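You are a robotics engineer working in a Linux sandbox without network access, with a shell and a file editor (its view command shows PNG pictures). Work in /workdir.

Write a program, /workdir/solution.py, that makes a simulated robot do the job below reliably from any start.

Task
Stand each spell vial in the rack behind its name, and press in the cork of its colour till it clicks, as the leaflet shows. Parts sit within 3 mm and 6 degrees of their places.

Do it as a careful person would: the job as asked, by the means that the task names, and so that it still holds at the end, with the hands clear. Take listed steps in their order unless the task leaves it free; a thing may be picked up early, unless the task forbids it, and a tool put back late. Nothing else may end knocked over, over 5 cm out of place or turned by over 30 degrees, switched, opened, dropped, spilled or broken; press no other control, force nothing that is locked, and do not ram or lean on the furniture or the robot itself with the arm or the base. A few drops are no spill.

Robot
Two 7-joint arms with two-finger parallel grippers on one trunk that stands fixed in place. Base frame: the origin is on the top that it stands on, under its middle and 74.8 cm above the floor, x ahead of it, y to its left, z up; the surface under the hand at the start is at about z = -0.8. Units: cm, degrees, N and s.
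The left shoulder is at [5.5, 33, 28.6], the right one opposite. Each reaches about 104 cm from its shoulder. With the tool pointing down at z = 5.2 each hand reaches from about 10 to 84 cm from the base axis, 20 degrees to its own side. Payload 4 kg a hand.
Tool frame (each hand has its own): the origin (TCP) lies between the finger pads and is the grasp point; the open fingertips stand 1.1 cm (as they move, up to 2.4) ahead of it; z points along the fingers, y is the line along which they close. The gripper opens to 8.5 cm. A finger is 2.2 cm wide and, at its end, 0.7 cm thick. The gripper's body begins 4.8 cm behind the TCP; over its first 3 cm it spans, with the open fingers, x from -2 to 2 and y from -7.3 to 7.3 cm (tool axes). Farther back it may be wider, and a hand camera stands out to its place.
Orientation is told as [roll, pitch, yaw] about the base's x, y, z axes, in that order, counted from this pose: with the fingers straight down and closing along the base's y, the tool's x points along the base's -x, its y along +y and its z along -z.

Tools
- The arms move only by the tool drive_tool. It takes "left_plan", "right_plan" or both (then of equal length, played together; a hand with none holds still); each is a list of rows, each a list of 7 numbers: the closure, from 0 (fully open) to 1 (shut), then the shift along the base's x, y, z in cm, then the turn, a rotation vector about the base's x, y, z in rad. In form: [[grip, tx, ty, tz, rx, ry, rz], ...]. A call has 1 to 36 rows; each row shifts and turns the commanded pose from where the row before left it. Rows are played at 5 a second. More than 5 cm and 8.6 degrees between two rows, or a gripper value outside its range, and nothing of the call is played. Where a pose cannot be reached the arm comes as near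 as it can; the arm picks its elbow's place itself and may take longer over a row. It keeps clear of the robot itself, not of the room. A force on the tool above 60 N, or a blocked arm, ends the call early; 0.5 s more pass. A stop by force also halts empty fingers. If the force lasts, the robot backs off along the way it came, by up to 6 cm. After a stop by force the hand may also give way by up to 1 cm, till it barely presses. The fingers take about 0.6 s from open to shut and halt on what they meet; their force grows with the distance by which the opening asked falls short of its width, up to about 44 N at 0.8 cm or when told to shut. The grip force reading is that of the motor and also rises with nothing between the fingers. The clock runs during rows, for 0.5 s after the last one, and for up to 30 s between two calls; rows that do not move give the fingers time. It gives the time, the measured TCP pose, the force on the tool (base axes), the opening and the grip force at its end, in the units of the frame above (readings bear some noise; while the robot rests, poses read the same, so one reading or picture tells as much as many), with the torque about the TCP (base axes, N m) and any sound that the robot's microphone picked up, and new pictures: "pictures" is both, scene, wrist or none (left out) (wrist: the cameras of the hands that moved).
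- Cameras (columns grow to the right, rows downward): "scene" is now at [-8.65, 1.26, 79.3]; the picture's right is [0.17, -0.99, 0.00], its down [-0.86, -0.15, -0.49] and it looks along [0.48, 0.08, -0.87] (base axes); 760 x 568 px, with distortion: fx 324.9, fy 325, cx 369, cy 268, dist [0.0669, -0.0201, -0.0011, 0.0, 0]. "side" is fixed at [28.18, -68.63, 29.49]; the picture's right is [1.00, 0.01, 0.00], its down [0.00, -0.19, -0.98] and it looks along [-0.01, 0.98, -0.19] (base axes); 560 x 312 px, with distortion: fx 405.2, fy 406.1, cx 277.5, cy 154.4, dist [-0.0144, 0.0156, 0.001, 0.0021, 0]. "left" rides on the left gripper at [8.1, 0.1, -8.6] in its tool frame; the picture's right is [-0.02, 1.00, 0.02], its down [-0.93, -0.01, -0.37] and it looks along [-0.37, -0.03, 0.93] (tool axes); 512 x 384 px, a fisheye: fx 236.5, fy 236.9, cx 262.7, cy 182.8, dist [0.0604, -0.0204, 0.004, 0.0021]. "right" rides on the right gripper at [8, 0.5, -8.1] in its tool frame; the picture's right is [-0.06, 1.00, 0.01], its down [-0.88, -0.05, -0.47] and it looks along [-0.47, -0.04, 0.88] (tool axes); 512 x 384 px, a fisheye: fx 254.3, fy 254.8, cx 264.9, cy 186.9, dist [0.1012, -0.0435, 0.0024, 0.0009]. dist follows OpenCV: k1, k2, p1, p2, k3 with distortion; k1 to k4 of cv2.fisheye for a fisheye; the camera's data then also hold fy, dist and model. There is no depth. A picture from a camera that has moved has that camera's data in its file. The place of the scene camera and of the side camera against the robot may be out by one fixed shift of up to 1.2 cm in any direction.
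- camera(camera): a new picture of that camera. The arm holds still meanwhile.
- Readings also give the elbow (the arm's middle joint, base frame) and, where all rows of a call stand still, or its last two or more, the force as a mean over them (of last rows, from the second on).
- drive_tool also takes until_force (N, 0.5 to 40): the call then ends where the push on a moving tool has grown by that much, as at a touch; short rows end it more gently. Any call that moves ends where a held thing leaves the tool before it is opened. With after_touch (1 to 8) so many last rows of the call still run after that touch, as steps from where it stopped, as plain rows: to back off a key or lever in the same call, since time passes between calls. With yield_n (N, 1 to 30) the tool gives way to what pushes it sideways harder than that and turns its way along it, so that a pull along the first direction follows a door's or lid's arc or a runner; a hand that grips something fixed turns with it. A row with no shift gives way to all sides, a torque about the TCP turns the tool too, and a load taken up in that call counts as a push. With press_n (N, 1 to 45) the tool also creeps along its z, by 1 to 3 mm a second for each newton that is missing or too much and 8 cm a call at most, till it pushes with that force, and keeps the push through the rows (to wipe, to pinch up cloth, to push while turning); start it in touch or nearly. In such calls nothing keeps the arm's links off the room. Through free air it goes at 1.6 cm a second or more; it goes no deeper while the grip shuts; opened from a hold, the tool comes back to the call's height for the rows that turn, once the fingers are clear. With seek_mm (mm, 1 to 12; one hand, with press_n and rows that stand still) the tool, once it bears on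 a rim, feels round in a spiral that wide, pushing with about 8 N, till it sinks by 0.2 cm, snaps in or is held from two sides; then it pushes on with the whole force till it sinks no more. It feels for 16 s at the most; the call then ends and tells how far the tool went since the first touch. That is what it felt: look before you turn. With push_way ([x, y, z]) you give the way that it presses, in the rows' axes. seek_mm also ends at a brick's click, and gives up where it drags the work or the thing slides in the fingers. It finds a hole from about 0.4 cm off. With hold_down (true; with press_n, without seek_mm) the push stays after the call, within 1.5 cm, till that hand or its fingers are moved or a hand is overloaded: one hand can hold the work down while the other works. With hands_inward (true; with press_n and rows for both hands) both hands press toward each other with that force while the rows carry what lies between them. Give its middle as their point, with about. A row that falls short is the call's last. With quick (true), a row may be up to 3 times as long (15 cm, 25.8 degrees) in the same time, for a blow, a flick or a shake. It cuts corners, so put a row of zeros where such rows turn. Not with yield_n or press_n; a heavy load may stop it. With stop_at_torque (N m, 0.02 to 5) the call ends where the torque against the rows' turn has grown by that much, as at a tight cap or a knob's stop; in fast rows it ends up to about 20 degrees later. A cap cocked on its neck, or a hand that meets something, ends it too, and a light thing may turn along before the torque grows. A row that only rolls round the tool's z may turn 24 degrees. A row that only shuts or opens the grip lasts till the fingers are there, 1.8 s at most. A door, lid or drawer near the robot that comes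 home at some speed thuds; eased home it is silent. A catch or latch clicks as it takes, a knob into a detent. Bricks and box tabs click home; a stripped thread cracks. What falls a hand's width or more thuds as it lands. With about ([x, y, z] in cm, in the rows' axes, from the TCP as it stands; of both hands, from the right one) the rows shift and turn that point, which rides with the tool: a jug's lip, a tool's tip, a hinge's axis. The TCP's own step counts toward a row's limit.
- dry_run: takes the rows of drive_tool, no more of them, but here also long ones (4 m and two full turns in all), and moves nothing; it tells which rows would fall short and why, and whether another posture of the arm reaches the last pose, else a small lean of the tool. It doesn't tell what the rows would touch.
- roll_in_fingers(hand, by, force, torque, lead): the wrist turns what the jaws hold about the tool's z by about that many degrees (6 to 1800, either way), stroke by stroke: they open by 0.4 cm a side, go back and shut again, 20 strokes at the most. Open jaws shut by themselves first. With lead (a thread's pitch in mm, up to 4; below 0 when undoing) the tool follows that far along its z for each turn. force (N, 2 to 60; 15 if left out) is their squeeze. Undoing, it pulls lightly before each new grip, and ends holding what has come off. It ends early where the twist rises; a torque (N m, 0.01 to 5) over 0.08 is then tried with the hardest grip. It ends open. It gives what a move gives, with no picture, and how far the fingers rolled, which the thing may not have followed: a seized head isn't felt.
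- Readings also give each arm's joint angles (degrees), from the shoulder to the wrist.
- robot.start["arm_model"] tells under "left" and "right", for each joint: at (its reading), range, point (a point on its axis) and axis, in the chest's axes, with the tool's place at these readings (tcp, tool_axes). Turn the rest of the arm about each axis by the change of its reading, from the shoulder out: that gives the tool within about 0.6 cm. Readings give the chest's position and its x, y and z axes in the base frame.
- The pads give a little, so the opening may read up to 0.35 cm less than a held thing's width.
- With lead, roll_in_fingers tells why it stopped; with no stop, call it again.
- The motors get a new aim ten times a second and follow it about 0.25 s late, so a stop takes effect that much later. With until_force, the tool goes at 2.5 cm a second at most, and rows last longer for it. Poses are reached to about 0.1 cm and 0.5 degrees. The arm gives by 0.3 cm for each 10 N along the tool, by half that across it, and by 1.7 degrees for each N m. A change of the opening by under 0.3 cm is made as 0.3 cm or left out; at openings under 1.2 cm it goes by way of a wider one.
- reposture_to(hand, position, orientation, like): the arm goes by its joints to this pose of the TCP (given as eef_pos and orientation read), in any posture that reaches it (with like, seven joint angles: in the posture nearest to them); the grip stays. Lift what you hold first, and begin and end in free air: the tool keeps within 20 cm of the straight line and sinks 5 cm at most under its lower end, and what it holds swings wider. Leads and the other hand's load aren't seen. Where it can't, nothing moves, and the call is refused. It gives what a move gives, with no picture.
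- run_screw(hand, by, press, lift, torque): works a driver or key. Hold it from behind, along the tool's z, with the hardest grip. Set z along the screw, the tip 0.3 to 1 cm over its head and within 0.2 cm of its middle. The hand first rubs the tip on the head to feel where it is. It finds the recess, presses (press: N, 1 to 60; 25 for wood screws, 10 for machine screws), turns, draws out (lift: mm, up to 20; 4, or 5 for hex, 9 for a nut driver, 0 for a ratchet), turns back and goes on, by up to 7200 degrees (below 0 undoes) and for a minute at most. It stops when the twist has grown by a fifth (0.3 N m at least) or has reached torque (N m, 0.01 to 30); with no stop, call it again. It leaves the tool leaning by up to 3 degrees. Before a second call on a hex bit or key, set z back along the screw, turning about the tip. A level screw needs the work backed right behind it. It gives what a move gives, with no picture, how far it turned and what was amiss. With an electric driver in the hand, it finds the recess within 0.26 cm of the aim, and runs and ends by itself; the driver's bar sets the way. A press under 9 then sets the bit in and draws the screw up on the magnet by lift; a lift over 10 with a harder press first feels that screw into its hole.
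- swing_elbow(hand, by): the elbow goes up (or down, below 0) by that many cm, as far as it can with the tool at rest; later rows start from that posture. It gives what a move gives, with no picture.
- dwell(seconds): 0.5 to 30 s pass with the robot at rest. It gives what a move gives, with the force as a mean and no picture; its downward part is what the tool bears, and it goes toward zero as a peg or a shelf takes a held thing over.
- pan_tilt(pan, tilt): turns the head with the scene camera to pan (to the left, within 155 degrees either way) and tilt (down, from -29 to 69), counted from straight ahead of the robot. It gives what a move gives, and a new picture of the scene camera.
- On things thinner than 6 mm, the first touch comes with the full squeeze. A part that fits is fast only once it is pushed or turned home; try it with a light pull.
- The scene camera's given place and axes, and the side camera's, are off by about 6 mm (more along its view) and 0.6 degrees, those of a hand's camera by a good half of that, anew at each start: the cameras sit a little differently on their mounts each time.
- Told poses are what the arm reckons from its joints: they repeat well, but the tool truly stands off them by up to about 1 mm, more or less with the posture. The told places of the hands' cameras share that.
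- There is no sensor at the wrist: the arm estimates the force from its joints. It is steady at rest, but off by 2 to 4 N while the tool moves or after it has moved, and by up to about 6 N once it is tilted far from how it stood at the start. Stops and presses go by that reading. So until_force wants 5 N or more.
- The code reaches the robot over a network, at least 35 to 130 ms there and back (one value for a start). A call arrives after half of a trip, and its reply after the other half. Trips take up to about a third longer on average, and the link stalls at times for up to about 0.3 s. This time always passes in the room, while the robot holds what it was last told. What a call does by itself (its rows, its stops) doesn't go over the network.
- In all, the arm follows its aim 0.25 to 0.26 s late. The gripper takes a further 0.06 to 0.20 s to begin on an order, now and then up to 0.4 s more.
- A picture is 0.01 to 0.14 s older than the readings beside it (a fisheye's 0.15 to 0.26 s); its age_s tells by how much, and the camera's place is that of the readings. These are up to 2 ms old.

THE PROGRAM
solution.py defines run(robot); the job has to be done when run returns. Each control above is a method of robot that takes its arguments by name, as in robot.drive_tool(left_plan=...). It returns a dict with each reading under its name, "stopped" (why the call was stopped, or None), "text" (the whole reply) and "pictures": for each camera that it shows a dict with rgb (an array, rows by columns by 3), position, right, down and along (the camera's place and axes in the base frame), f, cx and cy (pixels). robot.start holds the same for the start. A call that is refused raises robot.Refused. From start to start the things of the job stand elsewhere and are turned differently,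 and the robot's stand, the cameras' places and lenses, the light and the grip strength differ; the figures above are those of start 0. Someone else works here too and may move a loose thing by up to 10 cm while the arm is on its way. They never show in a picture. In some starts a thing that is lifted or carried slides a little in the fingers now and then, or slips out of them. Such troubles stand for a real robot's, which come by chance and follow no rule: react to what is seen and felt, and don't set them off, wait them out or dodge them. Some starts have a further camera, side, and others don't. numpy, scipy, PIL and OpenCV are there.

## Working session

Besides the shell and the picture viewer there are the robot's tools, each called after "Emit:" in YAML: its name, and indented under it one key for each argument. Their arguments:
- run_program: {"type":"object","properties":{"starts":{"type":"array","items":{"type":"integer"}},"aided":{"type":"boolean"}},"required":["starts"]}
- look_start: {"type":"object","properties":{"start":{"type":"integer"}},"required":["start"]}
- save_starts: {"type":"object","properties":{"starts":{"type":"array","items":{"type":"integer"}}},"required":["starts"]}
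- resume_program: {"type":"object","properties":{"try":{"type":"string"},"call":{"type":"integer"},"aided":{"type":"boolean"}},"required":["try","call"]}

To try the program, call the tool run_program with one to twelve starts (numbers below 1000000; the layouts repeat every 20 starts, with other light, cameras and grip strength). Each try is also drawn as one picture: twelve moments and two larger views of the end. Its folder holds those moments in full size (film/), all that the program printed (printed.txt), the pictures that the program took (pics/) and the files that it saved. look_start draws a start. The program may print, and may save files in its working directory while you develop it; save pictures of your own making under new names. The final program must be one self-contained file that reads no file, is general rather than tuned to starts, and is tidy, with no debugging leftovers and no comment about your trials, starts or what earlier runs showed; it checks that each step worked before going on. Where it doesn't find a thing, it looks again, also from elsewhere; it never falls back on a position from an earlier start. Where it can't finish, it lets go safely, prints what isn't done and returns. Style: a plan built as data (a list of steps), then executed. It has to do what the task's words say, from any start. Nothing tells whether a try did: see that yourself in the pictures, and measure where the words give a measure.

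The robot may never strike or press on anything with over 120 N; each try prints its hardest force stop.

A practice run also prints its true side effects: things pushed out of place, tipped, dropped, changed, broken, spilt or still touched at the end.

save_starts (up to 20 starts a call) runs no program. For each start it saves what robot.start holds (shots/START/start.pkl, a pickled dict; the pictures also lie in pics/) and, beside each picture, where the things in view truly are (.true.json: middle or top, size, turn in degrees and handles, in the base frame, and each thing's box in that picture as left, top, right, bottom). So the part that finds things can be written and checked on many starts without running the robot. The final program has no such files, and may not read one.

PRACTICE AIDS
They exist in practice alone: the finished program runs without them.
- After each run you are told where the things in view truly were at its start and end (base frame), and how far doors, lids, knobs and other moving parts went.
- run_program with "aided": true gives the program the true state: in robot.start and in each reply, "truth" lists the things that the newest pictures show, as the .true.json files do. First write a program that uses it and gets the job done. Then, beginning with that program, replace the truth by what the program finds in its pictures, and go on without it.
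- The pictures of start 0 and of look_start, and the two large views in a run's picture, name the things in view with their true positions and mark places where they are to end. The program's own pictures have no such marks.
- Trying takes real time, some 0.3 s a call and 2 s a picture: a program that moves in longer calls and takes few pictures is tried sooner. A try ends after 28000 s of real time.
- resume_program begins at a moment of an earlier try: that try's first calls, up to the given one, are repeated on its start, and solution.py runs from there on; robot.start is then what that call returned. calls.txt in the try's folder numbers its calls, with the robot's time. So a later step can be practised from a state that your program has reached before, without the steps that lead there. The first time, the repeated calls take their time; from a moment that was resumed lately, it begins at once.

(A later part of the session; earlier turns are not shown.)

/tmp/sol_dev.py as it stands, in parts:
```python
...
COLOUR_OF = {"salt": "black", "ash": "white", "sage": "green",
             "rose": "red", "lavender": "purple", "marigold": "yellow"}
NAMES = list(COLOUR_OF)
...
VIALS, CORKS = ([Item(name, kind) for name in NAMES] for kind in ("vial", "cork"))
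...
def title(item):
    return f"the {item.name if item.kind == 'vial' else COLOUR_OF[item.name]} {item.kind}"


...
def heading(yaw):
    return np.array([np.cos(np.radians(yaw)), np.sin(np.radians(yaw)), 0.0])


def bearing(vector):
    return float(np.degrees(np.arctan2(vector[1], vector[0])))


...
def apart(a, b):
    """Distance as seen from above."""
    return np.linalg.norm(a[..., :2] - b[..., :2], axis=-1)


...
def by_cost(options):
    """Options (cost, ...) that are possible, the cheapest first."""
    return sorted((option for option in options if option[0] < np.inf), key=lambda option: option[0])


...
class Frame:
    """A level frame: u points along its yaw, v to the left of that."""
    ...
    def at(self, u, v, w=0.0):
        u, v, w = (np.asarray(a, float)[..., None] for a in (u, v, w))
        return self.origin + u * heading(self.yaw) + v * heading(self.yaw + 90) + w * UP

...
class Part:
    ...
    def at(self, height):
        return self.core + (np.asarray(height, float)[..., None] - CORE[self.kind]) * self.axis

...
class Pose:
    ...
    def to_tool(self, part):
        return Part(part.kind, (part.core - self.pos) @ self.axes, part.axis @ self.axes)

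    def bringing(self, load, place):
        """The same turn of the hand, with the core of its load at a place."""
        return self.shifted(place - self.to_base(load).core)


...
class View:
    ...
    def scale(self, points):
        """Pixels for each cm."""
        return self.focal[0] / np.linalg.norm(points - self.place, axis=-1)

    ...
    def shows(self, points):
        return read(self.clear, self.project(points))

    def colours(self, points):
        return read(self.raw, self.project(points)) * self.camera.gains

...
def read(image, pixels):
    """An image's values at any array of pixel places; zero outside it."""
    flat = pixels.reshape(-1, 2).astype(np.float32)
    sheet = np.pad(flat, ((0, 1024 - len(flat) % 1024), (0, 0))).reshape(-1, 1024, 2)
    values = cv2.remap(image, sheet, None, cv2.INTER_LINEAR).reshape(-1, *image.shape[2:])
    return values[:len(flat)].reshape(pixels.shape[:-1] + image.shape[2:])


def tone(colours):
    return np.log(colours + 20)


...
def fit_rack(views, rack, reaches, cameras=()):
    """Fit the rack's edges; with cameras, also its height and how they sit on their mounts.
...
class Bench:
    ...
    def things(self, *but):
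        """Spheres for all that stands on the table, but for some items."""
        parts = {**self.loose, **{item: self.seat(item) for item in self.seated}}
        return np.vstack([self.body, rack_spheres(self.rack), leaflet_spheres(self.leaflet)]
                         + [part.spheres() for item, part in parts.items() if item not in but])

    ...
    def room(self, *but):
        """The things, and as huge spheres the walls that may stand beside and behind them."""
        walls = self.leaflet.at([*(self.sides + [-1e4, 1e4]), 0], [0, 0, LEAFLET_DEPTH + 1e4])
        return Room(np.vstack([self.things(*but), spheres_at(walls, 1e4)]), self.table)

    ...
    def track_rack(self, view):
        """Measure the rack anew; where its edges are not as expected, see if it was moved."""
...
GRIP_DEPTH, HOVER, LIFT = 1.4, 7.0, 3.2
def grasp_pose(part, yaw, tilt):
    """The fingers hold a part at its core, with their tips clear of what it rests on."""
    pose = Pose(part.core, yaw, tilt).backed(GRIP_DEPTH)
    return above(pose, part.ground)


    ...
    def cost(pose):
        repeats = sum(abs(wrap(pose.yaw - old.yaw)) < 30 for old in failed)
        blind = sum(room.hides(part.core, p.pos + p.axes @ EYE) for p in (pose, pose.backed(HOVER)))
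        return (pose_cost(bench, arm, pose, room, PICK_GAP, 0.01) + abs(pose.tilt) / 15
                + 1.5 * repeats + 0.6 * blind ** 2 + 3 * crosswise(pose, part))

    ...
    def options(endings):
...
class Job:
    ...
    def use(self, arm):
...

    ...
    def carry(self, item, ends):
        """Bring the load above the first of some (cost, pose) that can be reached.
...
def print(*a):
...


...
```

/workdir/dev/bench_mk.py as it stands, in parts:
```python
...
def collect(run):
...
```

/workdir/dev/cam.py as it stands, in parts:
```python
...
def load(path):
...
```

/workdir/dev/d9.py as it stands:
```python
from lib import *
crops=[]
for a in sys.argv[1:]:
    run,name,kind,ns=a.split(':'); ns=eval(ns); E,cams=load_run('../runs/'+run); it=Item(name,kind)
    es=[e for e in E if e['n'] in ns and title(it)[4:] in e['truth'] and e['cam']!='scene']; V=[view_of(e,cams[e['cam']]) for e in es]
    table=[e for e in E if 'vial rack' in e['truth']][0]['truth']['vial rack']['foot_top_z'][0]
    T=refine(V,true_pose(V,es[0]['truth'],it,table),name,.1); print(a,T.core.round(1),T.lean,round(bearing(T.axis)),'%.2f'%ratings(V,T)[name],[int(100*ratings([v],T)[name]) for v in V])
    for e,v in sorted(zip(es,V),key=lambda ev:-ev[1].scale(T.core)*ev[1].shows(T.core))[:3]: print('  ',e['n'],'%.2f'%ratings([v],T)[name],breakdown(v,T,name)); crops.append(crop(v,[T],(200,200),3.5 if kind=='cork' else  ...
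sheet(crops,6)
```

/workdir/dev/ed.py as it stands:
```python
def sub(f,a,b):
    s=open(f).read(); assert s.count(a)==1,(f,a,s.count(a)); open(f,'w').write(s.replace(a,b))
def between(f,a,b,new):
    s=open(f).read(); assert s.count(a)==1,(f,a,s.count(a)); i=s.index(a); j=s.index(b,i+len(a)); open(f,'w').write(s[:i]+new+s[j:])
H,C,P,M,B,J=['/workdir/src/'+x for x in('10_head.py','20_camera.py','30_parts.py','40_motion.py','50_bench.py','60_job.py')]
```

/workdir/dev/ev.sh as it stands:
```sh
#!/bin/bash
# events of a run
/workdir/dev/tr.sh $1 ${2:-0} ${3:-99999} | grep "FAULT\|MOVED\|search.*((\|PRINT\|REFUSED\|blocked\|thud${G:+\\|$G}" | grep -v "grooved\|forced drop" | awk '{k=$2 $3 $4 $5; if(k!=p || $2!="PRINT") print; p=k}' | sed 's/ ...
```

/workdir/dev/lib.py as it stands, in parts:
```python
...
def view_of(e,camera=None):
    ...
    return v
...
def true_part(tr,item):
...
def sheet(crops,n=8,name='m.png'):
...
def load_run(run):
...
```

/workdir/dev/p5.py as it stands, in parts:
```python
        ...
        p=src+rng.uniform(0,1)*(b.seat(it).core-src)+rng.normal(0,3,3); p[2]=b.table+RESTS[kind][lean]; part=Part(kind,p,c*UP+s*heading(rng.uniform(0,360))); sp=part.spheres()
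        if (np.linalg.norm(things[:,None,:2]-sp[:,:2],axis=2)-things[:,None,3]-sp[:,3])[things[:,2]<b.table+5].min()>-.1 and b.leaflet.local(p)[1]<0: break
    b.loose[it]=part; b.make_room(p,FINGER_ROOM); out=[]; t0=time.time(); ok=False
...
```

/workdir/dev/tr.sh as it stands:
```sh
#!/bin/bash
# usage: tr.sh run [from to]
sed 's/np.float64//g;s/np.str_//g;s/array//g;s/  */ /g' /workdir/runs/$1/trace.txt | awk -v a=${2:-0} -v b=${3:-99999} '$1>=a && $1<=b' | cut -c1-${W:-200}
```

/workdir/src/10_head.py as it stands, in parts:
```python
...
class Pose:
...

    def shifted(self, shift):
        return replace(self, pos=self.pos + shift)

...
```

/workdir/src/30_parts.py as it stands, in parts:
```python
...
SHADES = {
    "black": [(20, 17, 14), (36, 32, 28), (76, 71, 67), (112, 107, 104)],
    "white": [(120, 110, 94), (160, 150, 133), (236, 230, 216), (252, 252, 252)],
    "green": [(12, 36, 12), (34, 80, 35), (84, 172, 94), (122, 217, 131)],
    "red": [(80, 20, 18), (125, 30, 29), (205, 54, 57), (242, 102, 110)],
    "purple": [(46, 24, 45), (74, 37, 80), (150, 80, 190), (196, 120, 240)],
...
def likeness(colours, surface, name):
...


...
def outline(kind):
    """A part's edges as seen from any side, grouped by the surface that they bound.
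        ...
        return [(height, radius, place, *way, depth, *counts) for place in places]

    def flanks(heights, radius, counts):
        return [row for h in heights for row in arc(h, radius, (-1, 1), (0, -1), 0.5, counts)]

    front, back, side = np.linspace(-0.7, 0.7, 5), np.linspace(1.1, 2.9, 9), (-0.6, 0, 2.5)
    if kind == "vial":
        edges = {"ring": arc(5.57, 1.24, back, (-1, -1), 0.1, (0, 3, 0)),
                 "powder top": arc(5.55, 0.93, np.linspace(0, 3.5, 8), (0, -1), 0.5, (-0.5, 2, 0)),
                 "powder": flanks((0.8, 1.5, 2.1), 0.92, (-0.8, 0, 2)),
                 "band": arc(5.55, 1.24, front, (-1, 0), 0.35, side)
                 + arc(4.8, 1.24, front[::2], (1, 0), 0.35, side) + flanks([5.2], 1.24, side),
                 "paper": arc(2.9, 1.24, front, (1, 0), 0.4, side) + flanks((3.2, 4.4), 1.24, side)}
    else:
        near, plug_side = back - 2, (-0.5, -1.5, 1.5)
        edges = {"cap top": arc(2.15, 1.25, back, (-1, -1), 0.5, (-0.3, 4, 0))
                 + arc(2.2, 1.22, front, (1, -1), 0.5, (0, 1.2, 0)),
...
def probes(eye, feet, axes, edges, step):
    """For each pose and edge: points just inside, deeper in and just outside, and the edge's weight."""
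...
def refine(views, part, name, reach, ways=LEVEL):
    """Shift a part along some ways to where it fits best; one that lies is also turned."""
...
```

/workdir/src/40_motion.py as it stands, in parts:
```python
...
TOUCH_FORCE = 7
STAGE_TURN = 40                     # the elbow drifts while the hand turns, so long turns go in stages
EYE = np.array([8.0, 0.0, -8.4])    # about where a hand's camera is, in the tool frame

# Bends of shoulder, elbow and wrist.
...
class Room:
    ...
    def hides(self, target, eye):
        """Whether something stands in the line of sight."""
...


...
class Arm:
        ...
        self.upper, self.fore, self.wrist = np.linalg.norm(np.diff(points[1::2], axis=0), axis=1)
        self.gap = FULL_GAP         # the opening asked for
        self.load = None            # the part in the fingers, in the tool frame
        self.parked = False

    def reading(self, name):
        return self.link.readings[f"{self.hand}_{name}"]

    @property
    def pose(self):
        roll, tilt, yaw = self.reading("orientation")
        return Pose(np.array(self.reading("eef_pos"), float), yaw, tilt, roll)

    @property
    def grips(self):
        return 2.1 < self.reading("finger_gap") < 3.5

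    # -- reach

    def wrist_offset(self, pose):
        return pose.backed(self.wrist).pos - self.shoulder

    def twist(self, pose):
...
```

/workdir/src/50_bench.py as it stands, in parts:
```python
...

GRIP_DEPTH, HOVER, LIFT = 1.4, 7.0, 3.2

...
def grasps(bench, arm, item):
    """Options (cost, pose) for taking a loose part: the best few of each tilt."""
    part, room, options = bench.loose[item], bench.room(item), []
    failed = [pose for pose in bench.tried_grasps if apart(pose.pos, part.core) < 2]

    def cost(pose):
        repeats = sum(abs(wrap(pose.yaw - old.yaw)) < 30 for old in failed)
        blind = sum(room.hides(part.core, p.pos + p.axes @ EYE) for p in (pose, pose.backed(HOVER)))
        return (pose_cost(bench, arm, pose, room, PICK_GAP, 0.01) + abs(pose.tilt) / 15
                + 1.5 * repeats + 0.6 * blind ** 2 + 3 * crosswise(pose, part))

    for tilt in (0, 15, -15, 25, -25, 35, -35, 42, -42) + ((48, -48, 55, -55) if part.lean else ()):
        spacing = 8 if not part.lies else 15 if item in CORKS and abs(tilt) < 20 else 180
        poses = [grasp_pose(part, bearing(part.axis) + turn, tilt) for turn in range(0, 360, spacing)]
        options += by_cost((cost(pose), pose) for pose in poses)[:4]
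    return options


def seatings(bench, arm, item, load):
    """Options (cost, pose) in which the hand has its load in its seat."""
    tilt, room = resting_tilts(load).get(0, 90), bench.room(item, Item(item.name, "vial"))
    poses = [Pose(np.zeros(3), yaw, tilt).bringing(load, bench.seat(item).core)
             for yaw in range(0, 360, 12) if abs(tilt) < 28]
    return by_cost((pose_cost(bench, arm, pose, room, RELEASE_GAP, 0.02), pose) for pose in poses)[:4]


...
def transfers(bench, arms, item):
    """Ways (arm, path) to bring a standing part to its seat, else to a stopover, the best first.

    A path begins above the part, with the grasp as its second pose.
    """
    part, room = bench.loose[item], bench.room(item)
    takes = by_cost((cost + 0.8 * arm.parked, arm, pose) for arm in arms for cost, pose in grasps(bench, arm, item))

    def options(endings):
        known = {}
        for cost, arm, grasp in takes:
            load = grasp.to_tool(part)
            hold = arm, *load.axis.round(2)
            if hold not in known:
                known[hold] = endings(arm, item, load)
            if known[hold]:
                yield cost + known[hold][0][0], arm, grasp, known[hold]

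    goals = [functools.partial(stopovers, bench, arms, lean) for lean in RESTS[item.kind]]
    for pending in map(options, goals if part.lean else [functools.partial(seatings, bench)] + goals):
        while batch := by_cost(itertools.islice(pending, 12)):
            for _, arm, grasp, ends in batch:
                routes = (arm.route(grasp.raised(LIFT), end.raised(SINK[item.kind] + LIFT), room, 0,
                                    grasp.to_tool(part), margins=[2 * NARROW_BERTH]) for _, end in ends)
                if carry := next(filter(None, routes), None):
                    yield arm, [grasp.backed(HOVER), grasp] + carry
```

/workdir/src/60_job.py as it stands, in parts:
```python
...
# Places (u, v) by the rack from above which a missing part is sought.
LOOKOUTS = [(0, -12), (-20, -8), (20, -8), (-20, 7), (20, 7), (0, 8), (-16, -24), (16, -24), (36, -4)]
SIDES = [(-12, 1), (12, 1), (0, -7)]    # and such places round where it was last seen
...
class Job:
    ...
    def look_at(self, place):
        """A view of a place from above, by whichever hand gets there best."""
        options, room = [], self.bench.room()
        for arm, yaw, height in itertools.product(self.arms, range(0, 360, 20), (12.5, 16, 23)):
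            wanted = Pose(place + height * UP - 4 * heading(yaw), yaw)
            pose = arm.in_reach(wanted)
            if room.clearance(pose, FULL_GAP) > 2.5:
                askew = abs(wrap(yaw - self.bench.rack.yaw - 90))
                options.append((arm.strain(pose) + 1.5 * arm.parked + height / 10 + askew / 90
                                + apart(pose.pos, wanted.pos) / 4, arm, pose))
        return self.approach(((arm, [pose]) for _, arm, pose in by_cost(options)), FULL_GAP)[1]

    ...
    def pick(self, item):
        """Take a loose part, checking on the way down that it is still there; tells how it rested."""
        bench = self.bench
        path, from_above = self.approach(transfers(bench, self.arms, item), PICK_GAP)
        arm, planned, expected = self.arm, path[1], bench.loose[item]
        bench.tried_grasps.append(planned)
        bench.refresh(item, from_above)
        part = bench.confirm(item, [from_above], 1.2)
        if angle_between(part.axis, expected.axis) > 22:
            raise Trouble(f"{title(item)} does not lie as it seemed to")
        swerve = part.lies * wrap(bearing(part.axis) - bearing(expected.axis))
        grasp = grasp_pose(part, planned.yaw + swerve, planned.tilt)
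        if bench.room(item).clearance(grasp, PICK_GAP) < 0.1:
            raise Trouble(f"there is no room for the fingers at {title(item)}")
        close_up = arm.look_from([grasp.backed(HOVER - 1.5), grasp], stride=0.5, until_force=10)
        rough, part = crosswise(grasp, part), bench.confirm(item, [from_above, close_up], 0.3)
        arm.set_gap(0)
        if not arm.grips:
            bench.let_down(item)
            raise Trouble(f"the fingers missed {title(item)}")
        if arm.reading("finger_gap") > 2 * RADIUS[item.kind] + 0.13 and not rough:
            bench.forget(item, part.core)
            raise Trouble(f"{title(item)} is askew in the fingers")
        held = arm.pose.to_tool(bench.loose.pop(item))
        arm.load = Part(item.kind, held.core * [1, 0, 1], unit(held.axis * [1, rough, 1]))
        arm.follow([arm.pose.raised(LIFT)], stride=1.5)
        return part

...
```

View /workdir/pics/m.png

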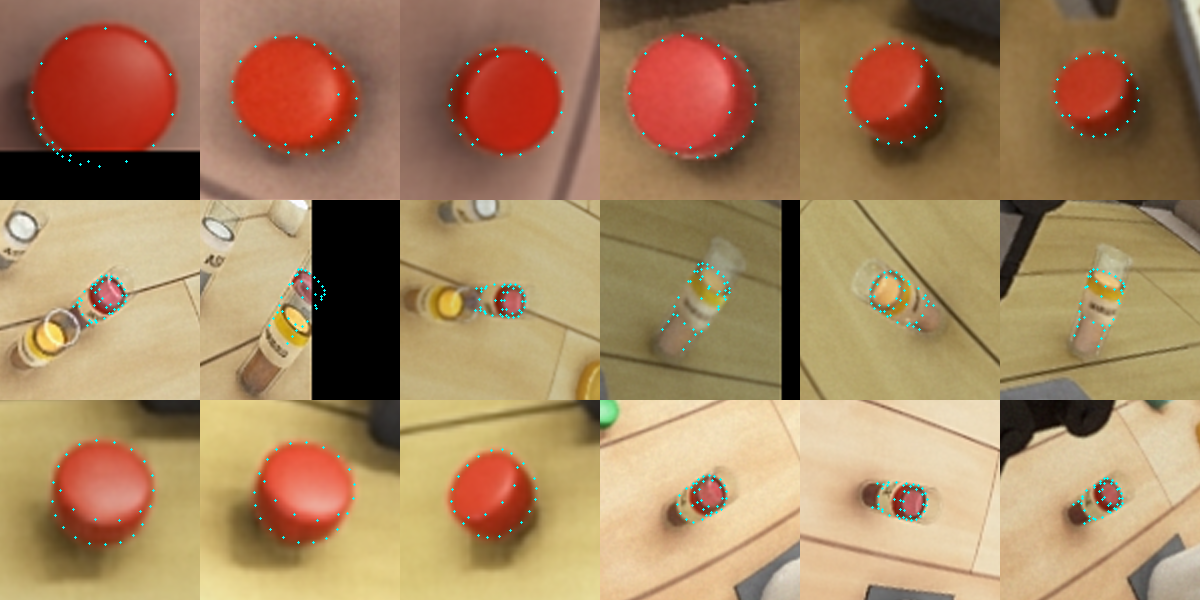

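```bash
cd /workdir/dev && cat bench_mk.py b1.py b4.py data.py | cut -c1-260
```

```text
# collects views + truth per run for the rating benchmark
from lib import *
def collect(run):
    E,cams=load_run(run); tr={}; [tr.update(e['truth']) for e in E[:11]]
    issurvey=lambda e:e['tag']=='survey' or 'look_at_rack' in e['tag'][0]
    V=[view_of(e,cams[e['cam']]) for e in E if issurvey(e)]
    rack,_=fit_rack(V,true_rack(tr),(.3,.15)); b=Bench(rack,true_leaflet(tr),BODY); b.hole_u=dict(zip(NAMES,HOLE_U)); H=[]
    for e in E:
        if e['cam']=='scene' or issurvey(e) or not e['tag'][1]: continue
        t,k=e['tag']; it=Item(*k) if k[0] in NAMES else Item(k[1],k[0])
        t={'fit.f.pick.approach':'hover','fit.f.pick':'around','fit.insert.let_go':'done','press.approach':'done'}.get(t,t)
        x=e['truth'].get(title(it)[4:])
        if t in('hover','around','done') and x and x['tilt']<10:
            T=true_part(e['truth'],it)
            if apart(T.core,pose_of(e).backed({'hover':-8.4,'around':-1.4,'done':-7}[t]).pos)<2: H.append((t,it,T,e,cams[e['cam']]))
    return b,tr,V,H
BODY=body_spheres(Job(FakeRobot(0)).arms)
import bench_mk,lib
from bench_mk import *
from collections import defaultdict
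if os.environ.get('PATCH'): exec(os.environ['PATCH'],lib.__dict__)
R=defaultdict(list); S=defaultdict(list); ER=defaultdict(list)
for run in sum((sorted(glob.glob('../runs/'+a)) for a in sys.argv[1:]),[]):
    b,tr,V,H=collect(run); items=VIALS+CORKS
    spots,_=b.free_spots(b.rack.at(0,-10),42,.45,.8); W=[v.without(b.things()) for v in V]
    for kind in('vial','cork'):
        parts=sightings(W,kind,NAMES,spots,0); rs=[ratings(W,p) for p in parts]
        T={n:true_part(tr,Item(n,kind)) for n in NAMES if title(Item(n,kind))[4:] in tr}
        for n,t in T.items():
            own=[r[n] for p,r in zip(parts,rs) if apart(p.core,t.core)<.8]
            false=[r[n] for p,r in zip(parts,rs) if all(apart(p.core,x.core)>.8 for x in T.values())]
            S[kind,n].append((max(own+[0]),max(false+[0])))
            if max(own+[0])<max(false+[.45])*1.25: print('  weak',run[-8:],n,kind,np.round(S[kind,n][-1],2))
    for t,it,T,e,c in H:
        v=view_of(e,c); p=refine([v],replace(T,core=T.core+([.4,-.3,0] if t=='hover' else 0)),it.name,1.2 if t=='hover' else .3); s=belief([v],p,it.name); P=pose_of(e)
        f=0
        if t!='done':
            for d in (5*heading(P.yaw+180),5*heading(P.yaw+130),5*heading(P.yaw+230)):
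                if all(apart(np.array(x['centre']),T.core+d)>5 for x in e['truth'].values() if x['name']!=title(it)[4:]): f=max(f,belief([v],refine([v],replace(T,core=T.core+d),it.name,1.2 if t=='hover' else .3),it.name))
        R[it.kind,t,it.name].append((s,f)); ER[it.kind,t].append(apart(p.core,T.core))
        if s<.55 or ER[it.kind,t][-1]>.3 or f>.45: print('  odd',run[-8:],e['n'],t,*it,'%.2f f%.2f err %.2f'%(s,f,ER[it.kind,t][-1]))
for kind in('vial','cork'):
    print(kind,'survey      ',*['%s %d-%d f%d|'%(n[:3],100*min(a[a[:,0]>0,0]),100*np.median(a[:,0]),100*max(a[:,1])) for n in NAMES for a in [np.array(S[kind,n])]])
    for t in('hover','around','done'): print(kind,'%-7s'%t,'%.2f'%np.percentile(ER[kind,t],90),*['%s %d-%d f%d|'%(n[:3],100*min(a[:,0]),100*np.median(a[:,0]),100*max(a[:,1])) for n in NAMES for a in [np.array(R[kind,t,n])]])
# survey: own score, error and best false score for each item
import bench_mk,lib
from bench_mk import *
if os.environ.get('PATCH'): exec(os.environ['PATCH'],lib.__dict__)
for run in sum((sorted(glob.glob('../runs/'+a)) for a in sys.argv[1:]),[]):
    b,tr,V,H=collect(run); ALL={}; c=b.best_match
    def cand(items,parts,views):
        r=c(items,parts,views); ALL[r[1]]=r[0],max([beliefs(views,p)[r[1].name] for p in parts if p.kind==r[1].kind and apart(p.core,r[2].core)>2.4]+[0]); return r
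    b.best_match=cand; t0=time.process_time(); b.search(VIALS+CORKS,V,b.rack.at(0,-10),42,LIKELY); o=[]
    for it in VIALS+CORKS:
        if title(it)[4:] not in tr: o.append('  -  '); continue
        T=true_part(tr,it); own,f=ALL.get(it,(0,0))
        o.append('%3d/%2d%s'%(100*own,100*f,'' if it in b.loose and apart(b.loose[it].core,T.core)<.6 else '!'))
    r=ratings(V,b.loose[VIALS[0]])
    print(run[-8:],*o,'ash@salt %.2f'%(r['ash']/r['salt']),'%.0fs'%(time.process_time()-t0))
import pickle,glob,json,cv2,numpy as np,os
def entries(run):
    """list of dict(tag,cam,path,pic(meta),truth,readings)"""
    log=pickle.load(open(run+'/log.pkl','rb'))
    files=[f for f in sorted(glob.glob(run+'/pics/*.png')) if not os.path.basename(f).startswith('000')]
    out=[];i=0
    for r in log:
        for c,p in r['pictures'].items():
            if i>=len(files): break
            assert files[i].endswith(c+'.png'),(files[i],c)
            out.append(dict(tag=r['tag'],cam=c,path=files[i],pic=p,truth={t['name']:t for t in r.get('truth',[])},readings=r['readings'],time=r.get('time'),cameras=r.get('cameras'),n=i+1)); i+=1
    return out
def picture(e): return dict(e['pic'],rgb=cv2.imread(e['path'])[...,::-1].copy())
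```

```bash
cd /workdir/dev && cat > c1.py <<'EOF'
# gather the colours of the true parts' surfaces over all runs
from bench_mk import *
D=defaultdict(list)
for run in sum((sorted(glob.glob('../runs/'+a)) for a in sys.argv[1:]),[]):
    b,tr,V,H=collect(run); jobs=[]
    for it in VIALS+CORKS:
        if title(it)[4:] in tr:
            T=refine(V,true_part(tr,it),it.name,.1); jobs+=[(it,T,v) for v in V if v.shows(T.core) and v.scale(T.core)>7]
    for t,it,T,e,c in H:
        v=view_of(e,c); jobs.append((it,refine([v],T,it.name,.1),v))
    for it,T,v in jobs:
        for surface,edges in outline(it.kind).items():
            (a,d,o),w=probes(v.place,T.at(0)[None],T.axis[None],edges,.25); ok=(w*v.shows(a))[0]>.5
            if ok.sum()>3: D[surface,it.name].append((run,np.median(v.colours(a)[0][ok],0)))
pickle.dump(dict(D),open('/tmp/cols.pkl','wb'))
EOF
time python c1.py '008*' '009*' '011*' '012*' '013*' '015*'
cat > c2.py <<'EOF'
from lib import *
import lib
if os.environ.get('PATCH'): exec(os.environ['PATCH'],lib.__dict__)
D=pickle.load(open('/tmp/cols.pkl','rb'))
for s in ('cap top','cap','band','powder top','powder'):
    o=[]
    for n in NAMES:
        by=defaultdict(list)
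        for r,c in D[s,n]: by[r].append(likeness(c,s,n))
        m=np.array([np.median(x) for x in by.values()]); o.append('%s %2d %2d %2d |'%(n[:4],100*m.min(),100*np.percentile(m,15),100*np.median(m)))
    print('%-10s'%s,*o)
import matplotlib; matplotlib.use('Agg'); import matplotlib.pyplot as plt
f,ax=plt.subplots(2,6,figsize=(15,5.5))
for k,n in enumerate(NAMES):
    for row,(ss,stuff) in enumerate(((('cap top','cap','band'),COLOUR_OF[n]),(('powder top','powder'),n))):
        for s in ss:
            t=tone(np.array([c for _,c in D[s,n]])); ax[row,k].plot(t[:,0]-t[:,1],t[:,2]-t[:,1],'.',ms=2)
        t=tone(np.array(SHADES[stuff],float)); ax[row,k].plot(t[:,0]-t[:,1],t[:,2]-t[:,1],'k-o',ms=3); ax[row,k].set_title(stuff)
plt.tight_layout(); plt.savefig('/workdir/pics/m.png',dpi=90)
EOF
python c2.py
```

```text
cap top    salt 78 88 90 | ash 79 90 95 | sage 81 85 91 | rose 48 81 89 | lave 86 92 95 | mari 86 91 94 |
cap        salt 31 60 73 | ash 61 89 94 | sage 44 65 80 | rose 41 73 80 | lave 81 88 92 | mari 63 87 91 |
band       salt  6 17 50 | ash 48 62 82 | sage 13 20 42 | rose 13 36 55 | lave 35 49 65 | mari 45 67 78 |
powder top salt 80 90 93 | ash 68 82 93 | sage 55 84 92 | rose 58 80 88 | lave 53 91 94 | mari 56 85 91 |
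powder     salt 15 57 80 | ash 11 53 71 | sage 59 63 79 | rose  9 22 76 | lave  0 49 60 | mari 19 40 88 |
real	1m50.092s
user	1m47.077s
sys	0m1.254s
Traceback (most recent call last):
  File "/workdir/dev/c2.py", line 12, in <module>
    import matplotlib; matplotlib.use('Agg'); import matplotlib.pyplot as plt
    ^^^^^^^^^^^^^^^^^
ModuleNotFoundError: No module named 'matplotlib'
```

```bash
cd /workdir/dev && python - <<'EOF'
s=open('c2.py').read(); s=s[:s.index('import matplotlib')]+'''
crops=[]
for row in (0,1):
    for n in NAMES:
        ss,stuff=((('cap top','cap','band'),COLOUR_OF[n]),(('powder top','powder'),n))[row]
        im=np.full((240,240,3),255,np.uint8); px=lambda t:np.int32(np.c_[100+100*(t[:,0]-t[:,1]),100-100*(t[:,2]-t[:,1])])
        cv2.line(im,(100,0),(100,240),(200,)*3); cv2.line(im,(0,100),(240,100),(200,)*3); cv2.rectangle(im,(0,0),(239,239),(0,0,0))
        for s,col in zip(ss,((255,0,0),(0,160,0),(0,0,255))):
            for q in px(tone(np.array([c for _,c in D[s,n]]))): cv2.circle(im,tuple(q.tolist()),0,col,-1)
        cv2.polylines(im,[px(tone(np.array(SHADES[stuff],float)))],False,(0,0,0),1); cv2.putText(im,stuff,(5,230),0,.5,(0,0,0)); crops.append(im)
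sheet(crops,6)
'''
open('c2.py','w').write(s)
EOF
python c2.py >/dev/null
```

```text
(no output)
```

View /workdir/pics/m.png

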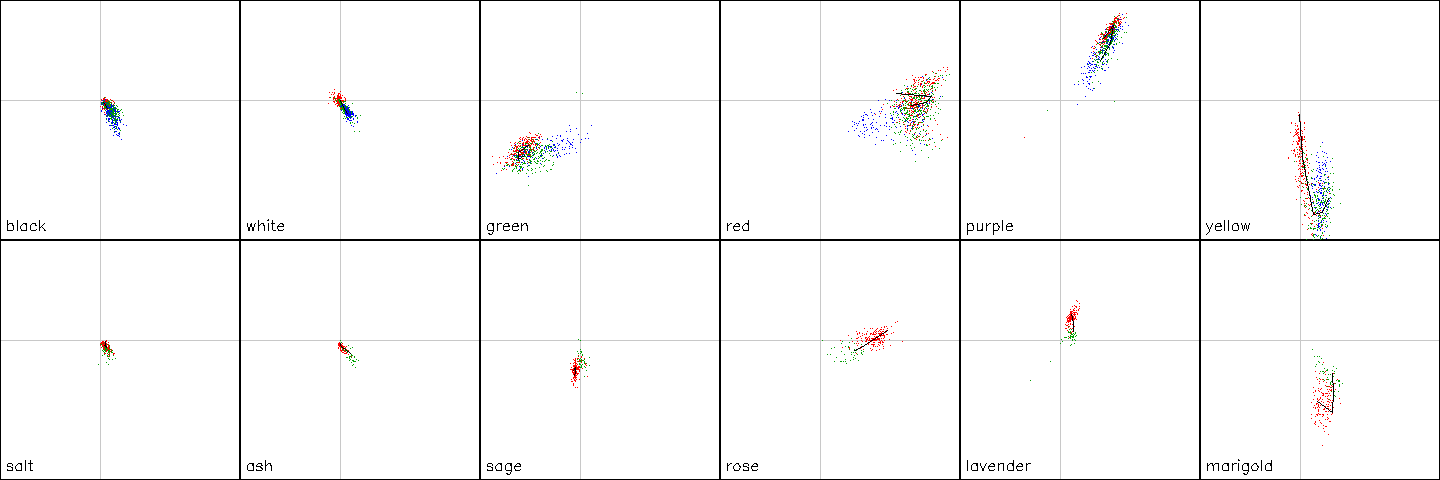

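```bash
cd /workdir/dev && export P1='SHADES["red"]=[(80,20,18),(125,30,36),(138,38,18),(200,58,34),(205,50,66),(242,102,100)]' && PATCH="$P1" python c2.py && (python b4.py '015*' > /tmp/a.txt 2>&1 & PATCH="$P1" python b4.py '015*' > /tmp/b.txt 2>&1 & wait); cat /tmp/a.txt; echo; awk '{print $1,$5,$11}' /tmp/b.txt | tr '\n' ';'; echo; cat /tmp/b.txt | cut -c1-8,30-37,72-80 | tr '\n' ';'
```

```text
cap top    salt 78 88 90 | ash 79 90 95 | sage 81 85 91 | rose 80 86 88 | lave 86 92 95 | mari 86 91 94 |
cap        salt 31 60 73 | ash 61 89 94 | sage 44 65 80 | rose 70 77 84 | lave 81 88 92 | mari 63 87 91 |
band       salt  6 17 50 | ash 48 62 82 | sage 13 20 42 | rose 18 36 57 | lave 35 49 65 | mari 45 67 78 |
powder top salt 80 90 93 | ash 68 82 93 | sage 55 84 92 | rose 58 80 88 | lave 53 91 94 | mari 56 85 91 |
powder     salt 15 57 80 | ash 11 53 71 | sage 59 63 79 | rose  9 22 76 | lave  0 49 60 | mari 19 40 88 |
_start60 102/ 0 112/50  94/ 0  96/ 0  98/ 0 106/ 0 109/ 0 108/61 103/ 0  94/ 0 106/ 0 103/ 3 ash@salt 0.68 23s
_start61 105/ 0 115/59  94/ 0  90/ 0  94/ 0  96/43 108/ 0 106/61  88/ 0  89/ 0 106/ 0  94/ 0 ash@salt 0.52 10s
_start62  88/ 0  94/40  90/34  80/ 0  88/ 0  99/34 103/37 114/43  97/ 0  90/50 103/ 0  91/ 0 ash@salt 0.55 10s
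_start64 103/36 114/46  92/ 0  94/ 0 100/ 0 104/42 103/61 117/53  95/ 0  85/ 0 102/ 0  99/ 0 ash@salt 0.49 9s
_start67  87/ 0  94/49  75/ 0  87/ 0  85/ 0  95/ 0  88/50 114/62  91/ 0  97/ 0 105/ 0 105/ 0 ash@salt 0.53 10s
_start70  84/ 0 101/39  90/ 0  72/ 0  94/ 0  96/38  98/41 104/48  82/ 0  74/ 0  98/ 0  99/56 ash@salt 0.59 10s
_start71  83/54 103/52  85/ 0  84/ 0  96/ 0  99/15 104/65 115/50  93/ 0  84/ 0 105/ 0 106/49 ash@salt 0.65 10s
_start72  90/ 0  96/38  87/ 0  75/ 0  93/ 0  94/34 104/ 0 117/49  94/ 0 103/ 0 108/ 0 105/55 ash@salt 0.60 10s
_start74  86/ 0  97/41  86/ 0  78/ 0  92/ 0  65/ 0  97/49 112/51  90/ 0  84/ 0 102/ 0 103/ 0 ash@salt 0.52 9s
_start77  87/ 0  81/41  84/ 1  81/ 0  93/ 0  90/40 101/34 114/45  93/ 0 101/45 103/ 0  87/ 1 ash@salt 0.68 10s
_start78  90/ 0  82/54  83/ 0  83/ 0  90/ 0  88/ 0 107/ 0 104/67  87/ 0  90/ 0 105/ 0  88/57 ash@salt 0.61 10s
_start79  99/ 0 108/57  88/ 0  98/ 0  94/ 0  97/44 101/42 113/52  90/ 0  59/ 0  96/ 0  94/ 0 ash@salt 0.60 9s

_start60 94/ 106/;_start61 94/ 96/43;_start62 90/34 103/37;_start64 0 103/61;_start67 75/ 95/;_start70 90/ 96/38;_start71 0 104/65;_start72 87/ 94/34;_start74 86/ 65/;_start77 84/ 90/40;_start78 83/ 88/;_start79 88/ 97/44;
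_start60  96/ 0   92/ 0 1;_start61  90/ 0   83/ 0 1;_start62  84/ 0  101/53 1;_start64  95/ 0   92/ 0 1;_start67  88/ 0   93/ 0 1;_start70  78/ 0   92/ 0  ;_start71  87/ 0   87/ 0 1;_start72  81/ 0  104/ 0 1;_start74  78/ 0   82/ 0 1;_start77  81/ 0  102/43 1;_start78  85/ 0   96/ 0 1;_start79  97/ 0  107/ 0  ;
```

```bash
cd /workdir/dev && python - <<'EOF'
from ed import *
sub(P,'"red": [(80, 20, 18), (125, 30, 29), (205, 54, 57), (242, 102, 110)],','"red": [(80, 20, 18), (125, 30, 36), (138, 38, 18), (200, 58, 34), (205, 50, 66), (242, 102, 100)],')
EOF
./ev.sh 013_start33 | cut -c1-125 | head -60; python d9.py '013_start33:lavender:cork:range(168,172)' '013_start33:marigold:cork:range(218,222)' '013_start33:rose:cork:range(157,160)' '013_start33:rose:vial:range(42,46)'
```

```text
 133.7 FAULT drop salt vial [27.3 16.9 13.7]
 150.1 search salt vial 1.8s [25.4, 17. , 5. ], 0, 0, 1.02, err [ 0.05 -0.09 -0.02] tilt 0
 195.4 FAULT drop ash vial [35.6 -3.9 16.8]
 211.8 search ash vial 1.6s [35.6, -3.9, 8.6], 0, 0, 1.05, err [ 0.09 0.01 -0.02] tilt 0
 299.4 FAULT drop rose vial [ 30.6 -20.5 14.7]
 458.1 search rose vial 6.2s [ 28.9, -32. , 1.1], 90, -110, 0.75, err [-0. -0.09 -0.02] tilt 90
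 522.3 search rose vial 1.6s [16.5, 1.7, 1.1], 90, -29, 0.95, err [ 0.07 -0.07 -0.02] tilt 90
 624.0 search rose vial 1.4s [ 10.6, -10.5, 5. ], 0, 0, 0.94, err [-0.02 -0.05 -0.02] tilt 0
 722.6 drive_tool f [heard: thud]
 722.6 FAULT drop salt cork [24.1 -3.2 13.8]
 761.8 search salt cork 4.8s [26.3, -3.8, 0.5], 180, 0, 0.94, err [ 0.05 -0.02 0.03] tilt 180
 761.8 PRINT fit: no arm has a clear way there
 802.2 FAULT drop ash cork [32.7 3. 14.8]
 824.7 search ash cork 4.7s [27.6, 5.1, 0.5], 180, 0, 1.03, err [ 0.08 -0.01 0.03] tilt 180
 849.7 MOVED red cork [23.3, 9.6, 1.0] -> [28.3, 15.7, 1.0] tilt 1 f.pick.approach
 905.1 search ash cork 4.6s [13.4, 10.6, 1.1], 90, -30, 0.89, err [0.03 0.01 0.03] tilt 90
 956.2 search ash cork 4.8s [19.4, 1.9, 1.6], 0, 0, 0.98, err [0.01 0.06 0.03] tilt 0
1034.7 FAULT drop sage cork [ 25.5 -11.1 12.7]
1055.7 search sage cork 4.7s [ 23.6, -11.8, 0.5], 180, 0, 0.92, err [ 0.03 -0.04 0.03] tilt 180
1126.9 search sage cork 4.2s [13.4, 10.8, 1.1], 90, 158, 0.92, err [0.1 0.1 0.03] tilt 90
1180.8 search sage cork 4.6s [13.4, 7.7, 1.6], 0, 0, 0.8, err [ 0.09 -0.01 0.03] tilt 0
1229.7 PRINT fit: the red cork is not where it was
1451.9 search rose cork 18.9s [28.3, 15.7, 1.6], 0, 0, 0.63, err [ 0.04 -0.03 0.03] tilt 0
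1523.2 FAULT drop rose cork [31.7 0.4 14.8]
1642.7 search rose cork 10.9s [32.6, -0.1, 4.7], 90, -13, 0.89, err [ 0.02 -0.02 0.03] tilt 90
1642.7 PRINT fit: no arm has a clear way there
1686.7 drive_tool f [heard: thud]
1686.7 FAULT drop lavender cork [40.5 -2.3 13.8]
1934.9 search lavender cork 17.1s [40.1, -2.7, 0.5], 180, 0, 0.42, err [ 0.07 -0.08 0.03] tilt 180
2013.6 search lavender cork 4.1s [16.3, 1.7, 0.5], 180, 0, 0.91, err [-0. -0.03 0.03] tilt 180
2090.5 search lavender cork 4.8s [16.6, -7.6, 1.1], 90, 23, 0.95, err [-0.05 0.01 0.03] tilt 90
2134.4 search lavender cork 4.4s [16.5, -7.9, 1.3], 65, 21, 1.02, err [-0.01 0.01 0.05] tilt 65
2162.6 PRINT fit: the left arm was stopped in row 22 left hand: the arm was blocked upper arm on something outside; the comma
2198.8 search lavender cork 4.3s [16.4, 1.7, 1.6], 0, 0, 1.03, err [ 0.05 -0.06 0.03] tilt 0
2263.0 drive_tool f [heard: thud, hardest press of base, trunk or arm so far: 34 N, stops so far: 1]
2263.0 FAULT drop marigold cork [ 39.3 -18.1 12.9]
2542.8 search marigold cork 18.9s [ 35.6, -17.5, 0.5], 180, 0, 0.47, err [ 0.24 -0.03 0.03] tilt 180
2620.0 search marigold cork 4.9s [16.2, 1.7, 0.5], 180, 0, 0.88, err [-0.06 -0.12 0.03] tilt 180
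2692.4 search marigold cork 4.8s [16.5, -7.5, 1.1], 90, 28, 0.91, err [-0.05 -0.01 0.03] tilt 90
2711.9 PRINT fit: the yellow cork is askew in the fingers
2726.7 search marigold cork 4.8s [16.2, -7.2, 1.1], 90, 42, 0.91, err [0.03 0.01 0.03] tilt 90
2781.8 search marigold cork 4.8s [16.4, -7.2, 1.6], 0, 0, 1.03, err [-0. 0.02 0.03] tilt 0
2832.5 PRINT fit: no arm has a clear way there
2867.6 PRINT Not done: the black cork is not in its place; the red cork is not in its place; the black cork has not clicked; 
013_start33:lavender:cork:range(168,172) [40.3 -2.7  0.4] 180 0 0.12 [14, 0, 3, 10]
   168 0.14 cap w2 c0.42 l0.01 [87 87 78]/[85 79 60] | cap brim w13 c0.71 l0.27 [84 86 71]/[69 83 59] | plug w12 c0.55 l0.10 [63 97 57]/[ 75 111  74]
   171 0.11 cap w2 c0.49 l0.00 [104  58  42]/[105  73  58] | cap brim w11 c0.70 l0.13 [133  91  67]/[134 109  79] | plug w11 c0.71 l0.15 [87 78 50]/[113  90  63]
   170 0.03 cap w2 c0.92 l0.00 [61 64 35]/[122 115  96] | cap brim w12 c0.64 l0.05 [127  79  59]/[120  73  49] | plug w12 c0.38 l0.10 [76 76 61]/[86 78 54]
013_start33:marigold:cork:range(218,222) [ 35.9 -17.8   0.5] 180 40 0.35 [0, 40, 18, 0]
   219 0.40 cap w2 c0.73 l0.13 [153 133 101]/[102  93  81] | cap brim w11 c0.57 l0.39 [105  89  71]/[104  98  91] | plug w13 c0.47 l0.55 [177 147  84]/[167 138  71]
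   221 0.00 cap w2 c0.38 l0.01 [87 80 73]/[103  96  85] | cap brim w10 c0.21 l0.09 [91 88 84]/[100  97  94] | plug w2 c0.52 l0.17 [101  93  82]/[81 74 65]
   220 0.19 cap w2 c0.18 l0.02 [115 104  90]/[123 110  93] | cap brim w12 c0.35 l0.31 [106  95  79]/[116 105  83] | plug w13 c0.31 l0.47 [158 136  85]/[167 146  96]
013_start33:rose:cork:range(157,160) [32.7 -0.2  4.7] 90 -24 0.90 [0, 90, 0]
   158 0.90 cap w2 c0.90 l0.41 [122  45  26]/[83 75 73] | cap brim w13 c0.89 l0.81 [153  61  38]/[83 79 63] | plug w12 c0.87 l0.90 [159 125  74]/[83 62 43]
   157 0.00 
   159 0.00 
013_start33:rose:vial:range(42,46) [ 30.5 -31.    1. ] 90 0 0.00 [0, 0, 0, 0]
   42 0.00 
   43 0.00 powder w1 c0.87 l0.00 [205 177  55]/[209 191 143]
   44 0.00 
```

View /workdir/pics/m.png

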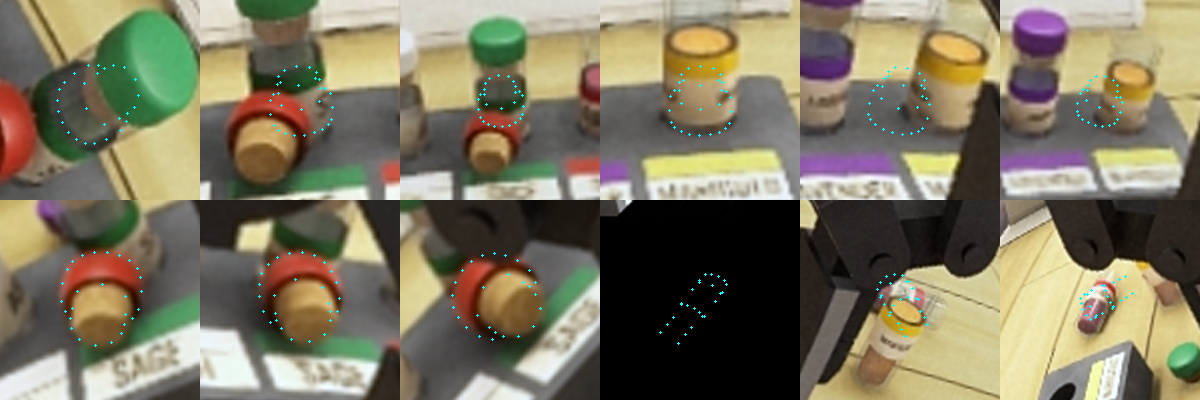

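```bash
cd /workdir/dev && python - <<'EOF'
from ed import *
sub(H,'''    def shifted(self, shift):
''','''    @property
    def eye(self):
        """About where the hand's camera is."""
        return self.pos + self.axes @ [8.0, 0.0, -8.4]

    def shifted(self, shift):
''')
sub(M,'''EYE = np.array([8.0, 0.0, -8.4])    # about where a hand's camera is, in the tool frame
''','')
sub(M,'STAGE_TURN = 40                     # the elbow','STAGE_TURN = 40     # the elbow')
sub(B,"room.hides(part.core, p.pos + p.axes @ EYE)","room.hides(part.core, p.eye)")
between(B,"    for tilt in (0, 15, -15, 25, -25, 35, -35, 42, -42) +","\n\ndef seatings",'''    def options(offset):
        for tilt in (0, 15, -15, 25, -25, 35, -35, 42, -42) + ((48, -48, 55, -55) if part.lean else ()):
            spacing = 8 if not part.lies else 15 if item in CORKS and abs(tilt) < 20 else 180
            poses = [grasp_pose(part, yaw, tilt).shifted(offset * heading(yaw))
                     for yaw in bearing(part.axis) + np.arange(0, 360, spacing)]
            yield from by_cost((cost(pose) + 4 * abs(offset), pose) for pose in poses)[:4]

    return list(options(0)) or [*options(OFF_CENTRE), *options(-OFF_CENTRE)]
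''')
sub(B,"part, room, options = bench.loose[item], bench.room(item), []","part, room = bench.loose[item], bench.room(item)")
sub(B,'''the best few of each tilt."""''','''the best few of each tilt, off centre if need be."""''')
sub(B,"GRIP_DEPTH, HOVER, LIFT = 1.4, 7.0, 3.2","GRIP_DEPTH, OFF_CENTRE, HOVER, LIFT = 1.4, 0.7, 7.0, 3.2")
sub(J,"grasp = grasp_pose(part, planned.yaw + swerve, planned.tilt)","grasp = replace(planned, yaw=planned.yaw + swerve).bringing(planned.to_tool(expected), part.core)")
sub(J,"+ apart(pose.pos, wanted.pos) / 4, arm, pose))","+ apart(pose.pos, wanted.pos) / 4 + 2 * room.hides(place, pose.eye), arm, pose))")
sub(J,"LOOKOUTS = [(0, -12), (-20, -8), (20, -8), (-20, 7), (20, 7), (0, 8), (-16, -24), (16, -24), (36, -4)]",
 "LOOKOUTS = [(0, -12), (-20, -8), (20, -8), (-20, 7), (20, 7), (-7, 6), (7, 6),\n            (-16, -24), (16, -24), (36, -4)]")
s=open('p5.py').read()
s=s.replace("if (np.linalg.norm(things[:,None,:2]-sp[:,:2],axis=2)-things[:,None,3]-sp[:,3])[things[:,2]<b.table+5].min()>-.1 and","if -.3<(np.linalg.norm(things[:,None,:2]-sp[:,:2],axis=2)-things[:,None,3]-sp[:,3])[things[:,2]<b.table+5].min()<.5 and")
open('p6.py','w').write(s)
EOF
(python p6.py cork 1 2 > /tmp/a.txt 2>&1 & python p5.py vial 1 2 > /tmp/b.txt 2>&1 & wait); cat /tmp/a.txt; tail -1 /tmp/b.txt
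```

```text
cork 1.0 40
vial 0.725 40
```

```bash
cd /workdir/dev && python - <<'EOF'
from ed import *
sub(B,"    return list(options(0)) or [*options(OFF_CENTRE), *options(-OFF_CENTRE)]",
"""    leeway = 2.0 if item in VIALS and part.lies else 0.7
    return list(options(0)) or [*options(leeway), *options(-leeway)]""")
sub(B,"GRIP_DEPTH, OFF_CENTRE, HOVER, LIFT = 1.4, 0.7, 7.0, 3.2","GRIP_DEPTH, HOVER, LIFT = 1.4, 7.0, 3.2")
EOF
(python p5.py vial 2 2 > /tmp/a.txt 2>&1 & python p5.py vial 1 2 > /tmp/b.txt 2>&1 & wait); cat /tmp/a.txt /tmp/b.txt
```

```text
Still running in the background as job /tmp/bash_jobs.1000/aadd5dcde6f2 (pid 6057).
```

```bash
cat /tmp/bash_jobs.1000/aadd5dcde6f2/stdout | cut -c1-150
```

```text
FAIL 2 rose lean 90 uv [12.6 -6.3] axis 170 near 11.1 leaf -20.8 [] grasps [0, 0] 0s
FAIL 4 ash lean 90 uv [28.1 -0.7] axis -107 near 8.6 leaf -18.4 ['l+0', 'l+0', 'l+0', 'l+0', 'l+0'] grasps [7, 21] 155s
FAIL 5 rose lean 90 uv [ 21.8 -15.9] axis 152 near 10.2 leaf -34.1 [] grasps [0, 0] 0s
FAIL 6 rose lean 90 uv [26.7  0.2] axis 27 near 7.5 leaf -14.5 [] grasps [0, 0] 0s
FAIL 7 ash lean 90 uv [19.6  3.7] axis -176 near 4.3 leaf -13.2 [] grasps [0, 0] 0s
FAIL 12 lavender lean 90 uv [-23.2  -5.1] axis -58 near 8.1 leaf -20.7 [] grasps [1, 0] 0s
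FAIL 14 ash lean 90 uv [18.6 -2.3] axis -111 near 12.9 leaf -19.7 [] grasps [0, 0] 0s
FAIL 17 ash lean 90 uv [20.   6.1] axis 173 near 6.4 leaf -7.1 [] grasps [0, 0] 0s
vial 0.8 40
FAIL 2 salt lean 90 uv [-18.6 -12.7] axis 94 near 4.3 leaf -26.8 [] grasps [0, 0] 0s
FAIL 4 ash lean 90 uv [20.8  7.8] axis -37 near 4.0 leaf -9.6 ['l-15', 'l+0', 'l+0', 'l+0', 'l+0'] grasps [7, 21] 155s
FAIL 4 lavender lean 90 uv [-22.8   4. ] axis 138 near 11.7 leaf -11.9 ['r+0', 'r+0', 'r+0', 'r+0', 'r+0'] grasps [11, 0] 152s
FAIL 5 ash lean 90 uv [16.  6.] axis -172 near 6.5 leaf -11.5 [] grasps [0, 0] 0s
FAIL 7 salt lean 90 uv [ -9.5 -17.4] axis 49 near 3.3 leaf -34.3 [] grasps [0, 0] 0s
FAIL 9 sage lean 90 uv [-16.5   8.3] axis -87 near 4.5 leaf -8.4 [] grasps [0, 0] 0s
FAIL 10 sage lean 90 uv [-19.   -2.3] axis -77 near 7.8 leaf -16.8 [] grasps [0, 0] 0s
FAIL 13 rose lean 90 uv [17.4  3.5] axis -83 near 8.8 leaf -12.8 [] grasps [0, 0] 0s
FAIL 14 sage lean 90 uv [-18.9  -0.7] axis 85 near 8.1 leaf -17.4 [] grasps [0, 0] 0s
FAIL 15 rose lean 90 uv [ 9.7 -8.2] axis -14 near 8.7 leaf -23.0 [] grasps [0, 0] 0s
FAIL 16 rose lean 90 uv [20.2 -2.3] axis -93 near 11.8 leaf -18.3 [] grasps [0, 0] 0s
vial 0.725 40
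```

```bash
cd /workdir/dev && python - <<'EOF'
from ed import *
sub(B,"""    leeway = 2.0 if item in VIALS and part.lies else 0.7
    return list(options(0)) or [*options(leeway), *options(-leeway)]""","    return list(options(0)) or [*options(OFF_CENTRE), *options(-OFF_CENTRE)]")
sub(B,"GRIP_DEPTH, HOVER, LIFT = 1.4, 7.0, 3.2","GRIP_DEPTH, OFF_CENTRE, HOVER, LIFT = 1.4, 0.7, 7.0, 3.2")
EOF
cat > r1.py <<'EOF'
# is a moved rack found again from the carry views?
from bench_mk import *
rng=np.random.default_rng(0); R=defaultdict(list)
for run in sorted(glob.glob('../runs/015*'))[::2]:
    b,tr,V,H=collect(run); E,cams=load_run(run); T=b.rack
    for e in E:
        if e['tag'][0].endswith('insert.carry.approach'):
            v=view_of(e,cams[e['cam']]); b.rack=T; b.track_rack(v); e0=apart(b.rack.origin,T.origin); n=fit_rack([v],T,(0.4,0.25,0.15))[1][0]
            d=rng.uniform(3,10)*heading(rng.uniform(0,360)); b.rack=Frame(T.origin+d,T.yaw+rng.uniform(-15,15)); b.track_rack(v)
            R[e['tag'][1][1]].append((e0,n,apart(b.rack.origin,T.origin)))
for k,a in R.items():
    a=np.array(a); print(k,len(a),'steady max %.2f'%a[:,0].max(),'counts',np.percentile(a[:,1],[0,10,50]),'found',(a[:,2]<.3).mean(),a[a[:,2]>.3,2].round(1))
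EOF
python r1.py
```

```text
vial 36 steady max 0.13 counts [51. 57. 86.] found 0.9722222222222222 [4.2]
cork 36 steady max 0.11 counts [39.  48.5 78.5] found 0.5833333333333334 [ 5.1  7.8  8.1  5.4  4.4  3.7 10.   6.8 10.  10.   5.   9.9  9.2  9.7
  4.2]
```

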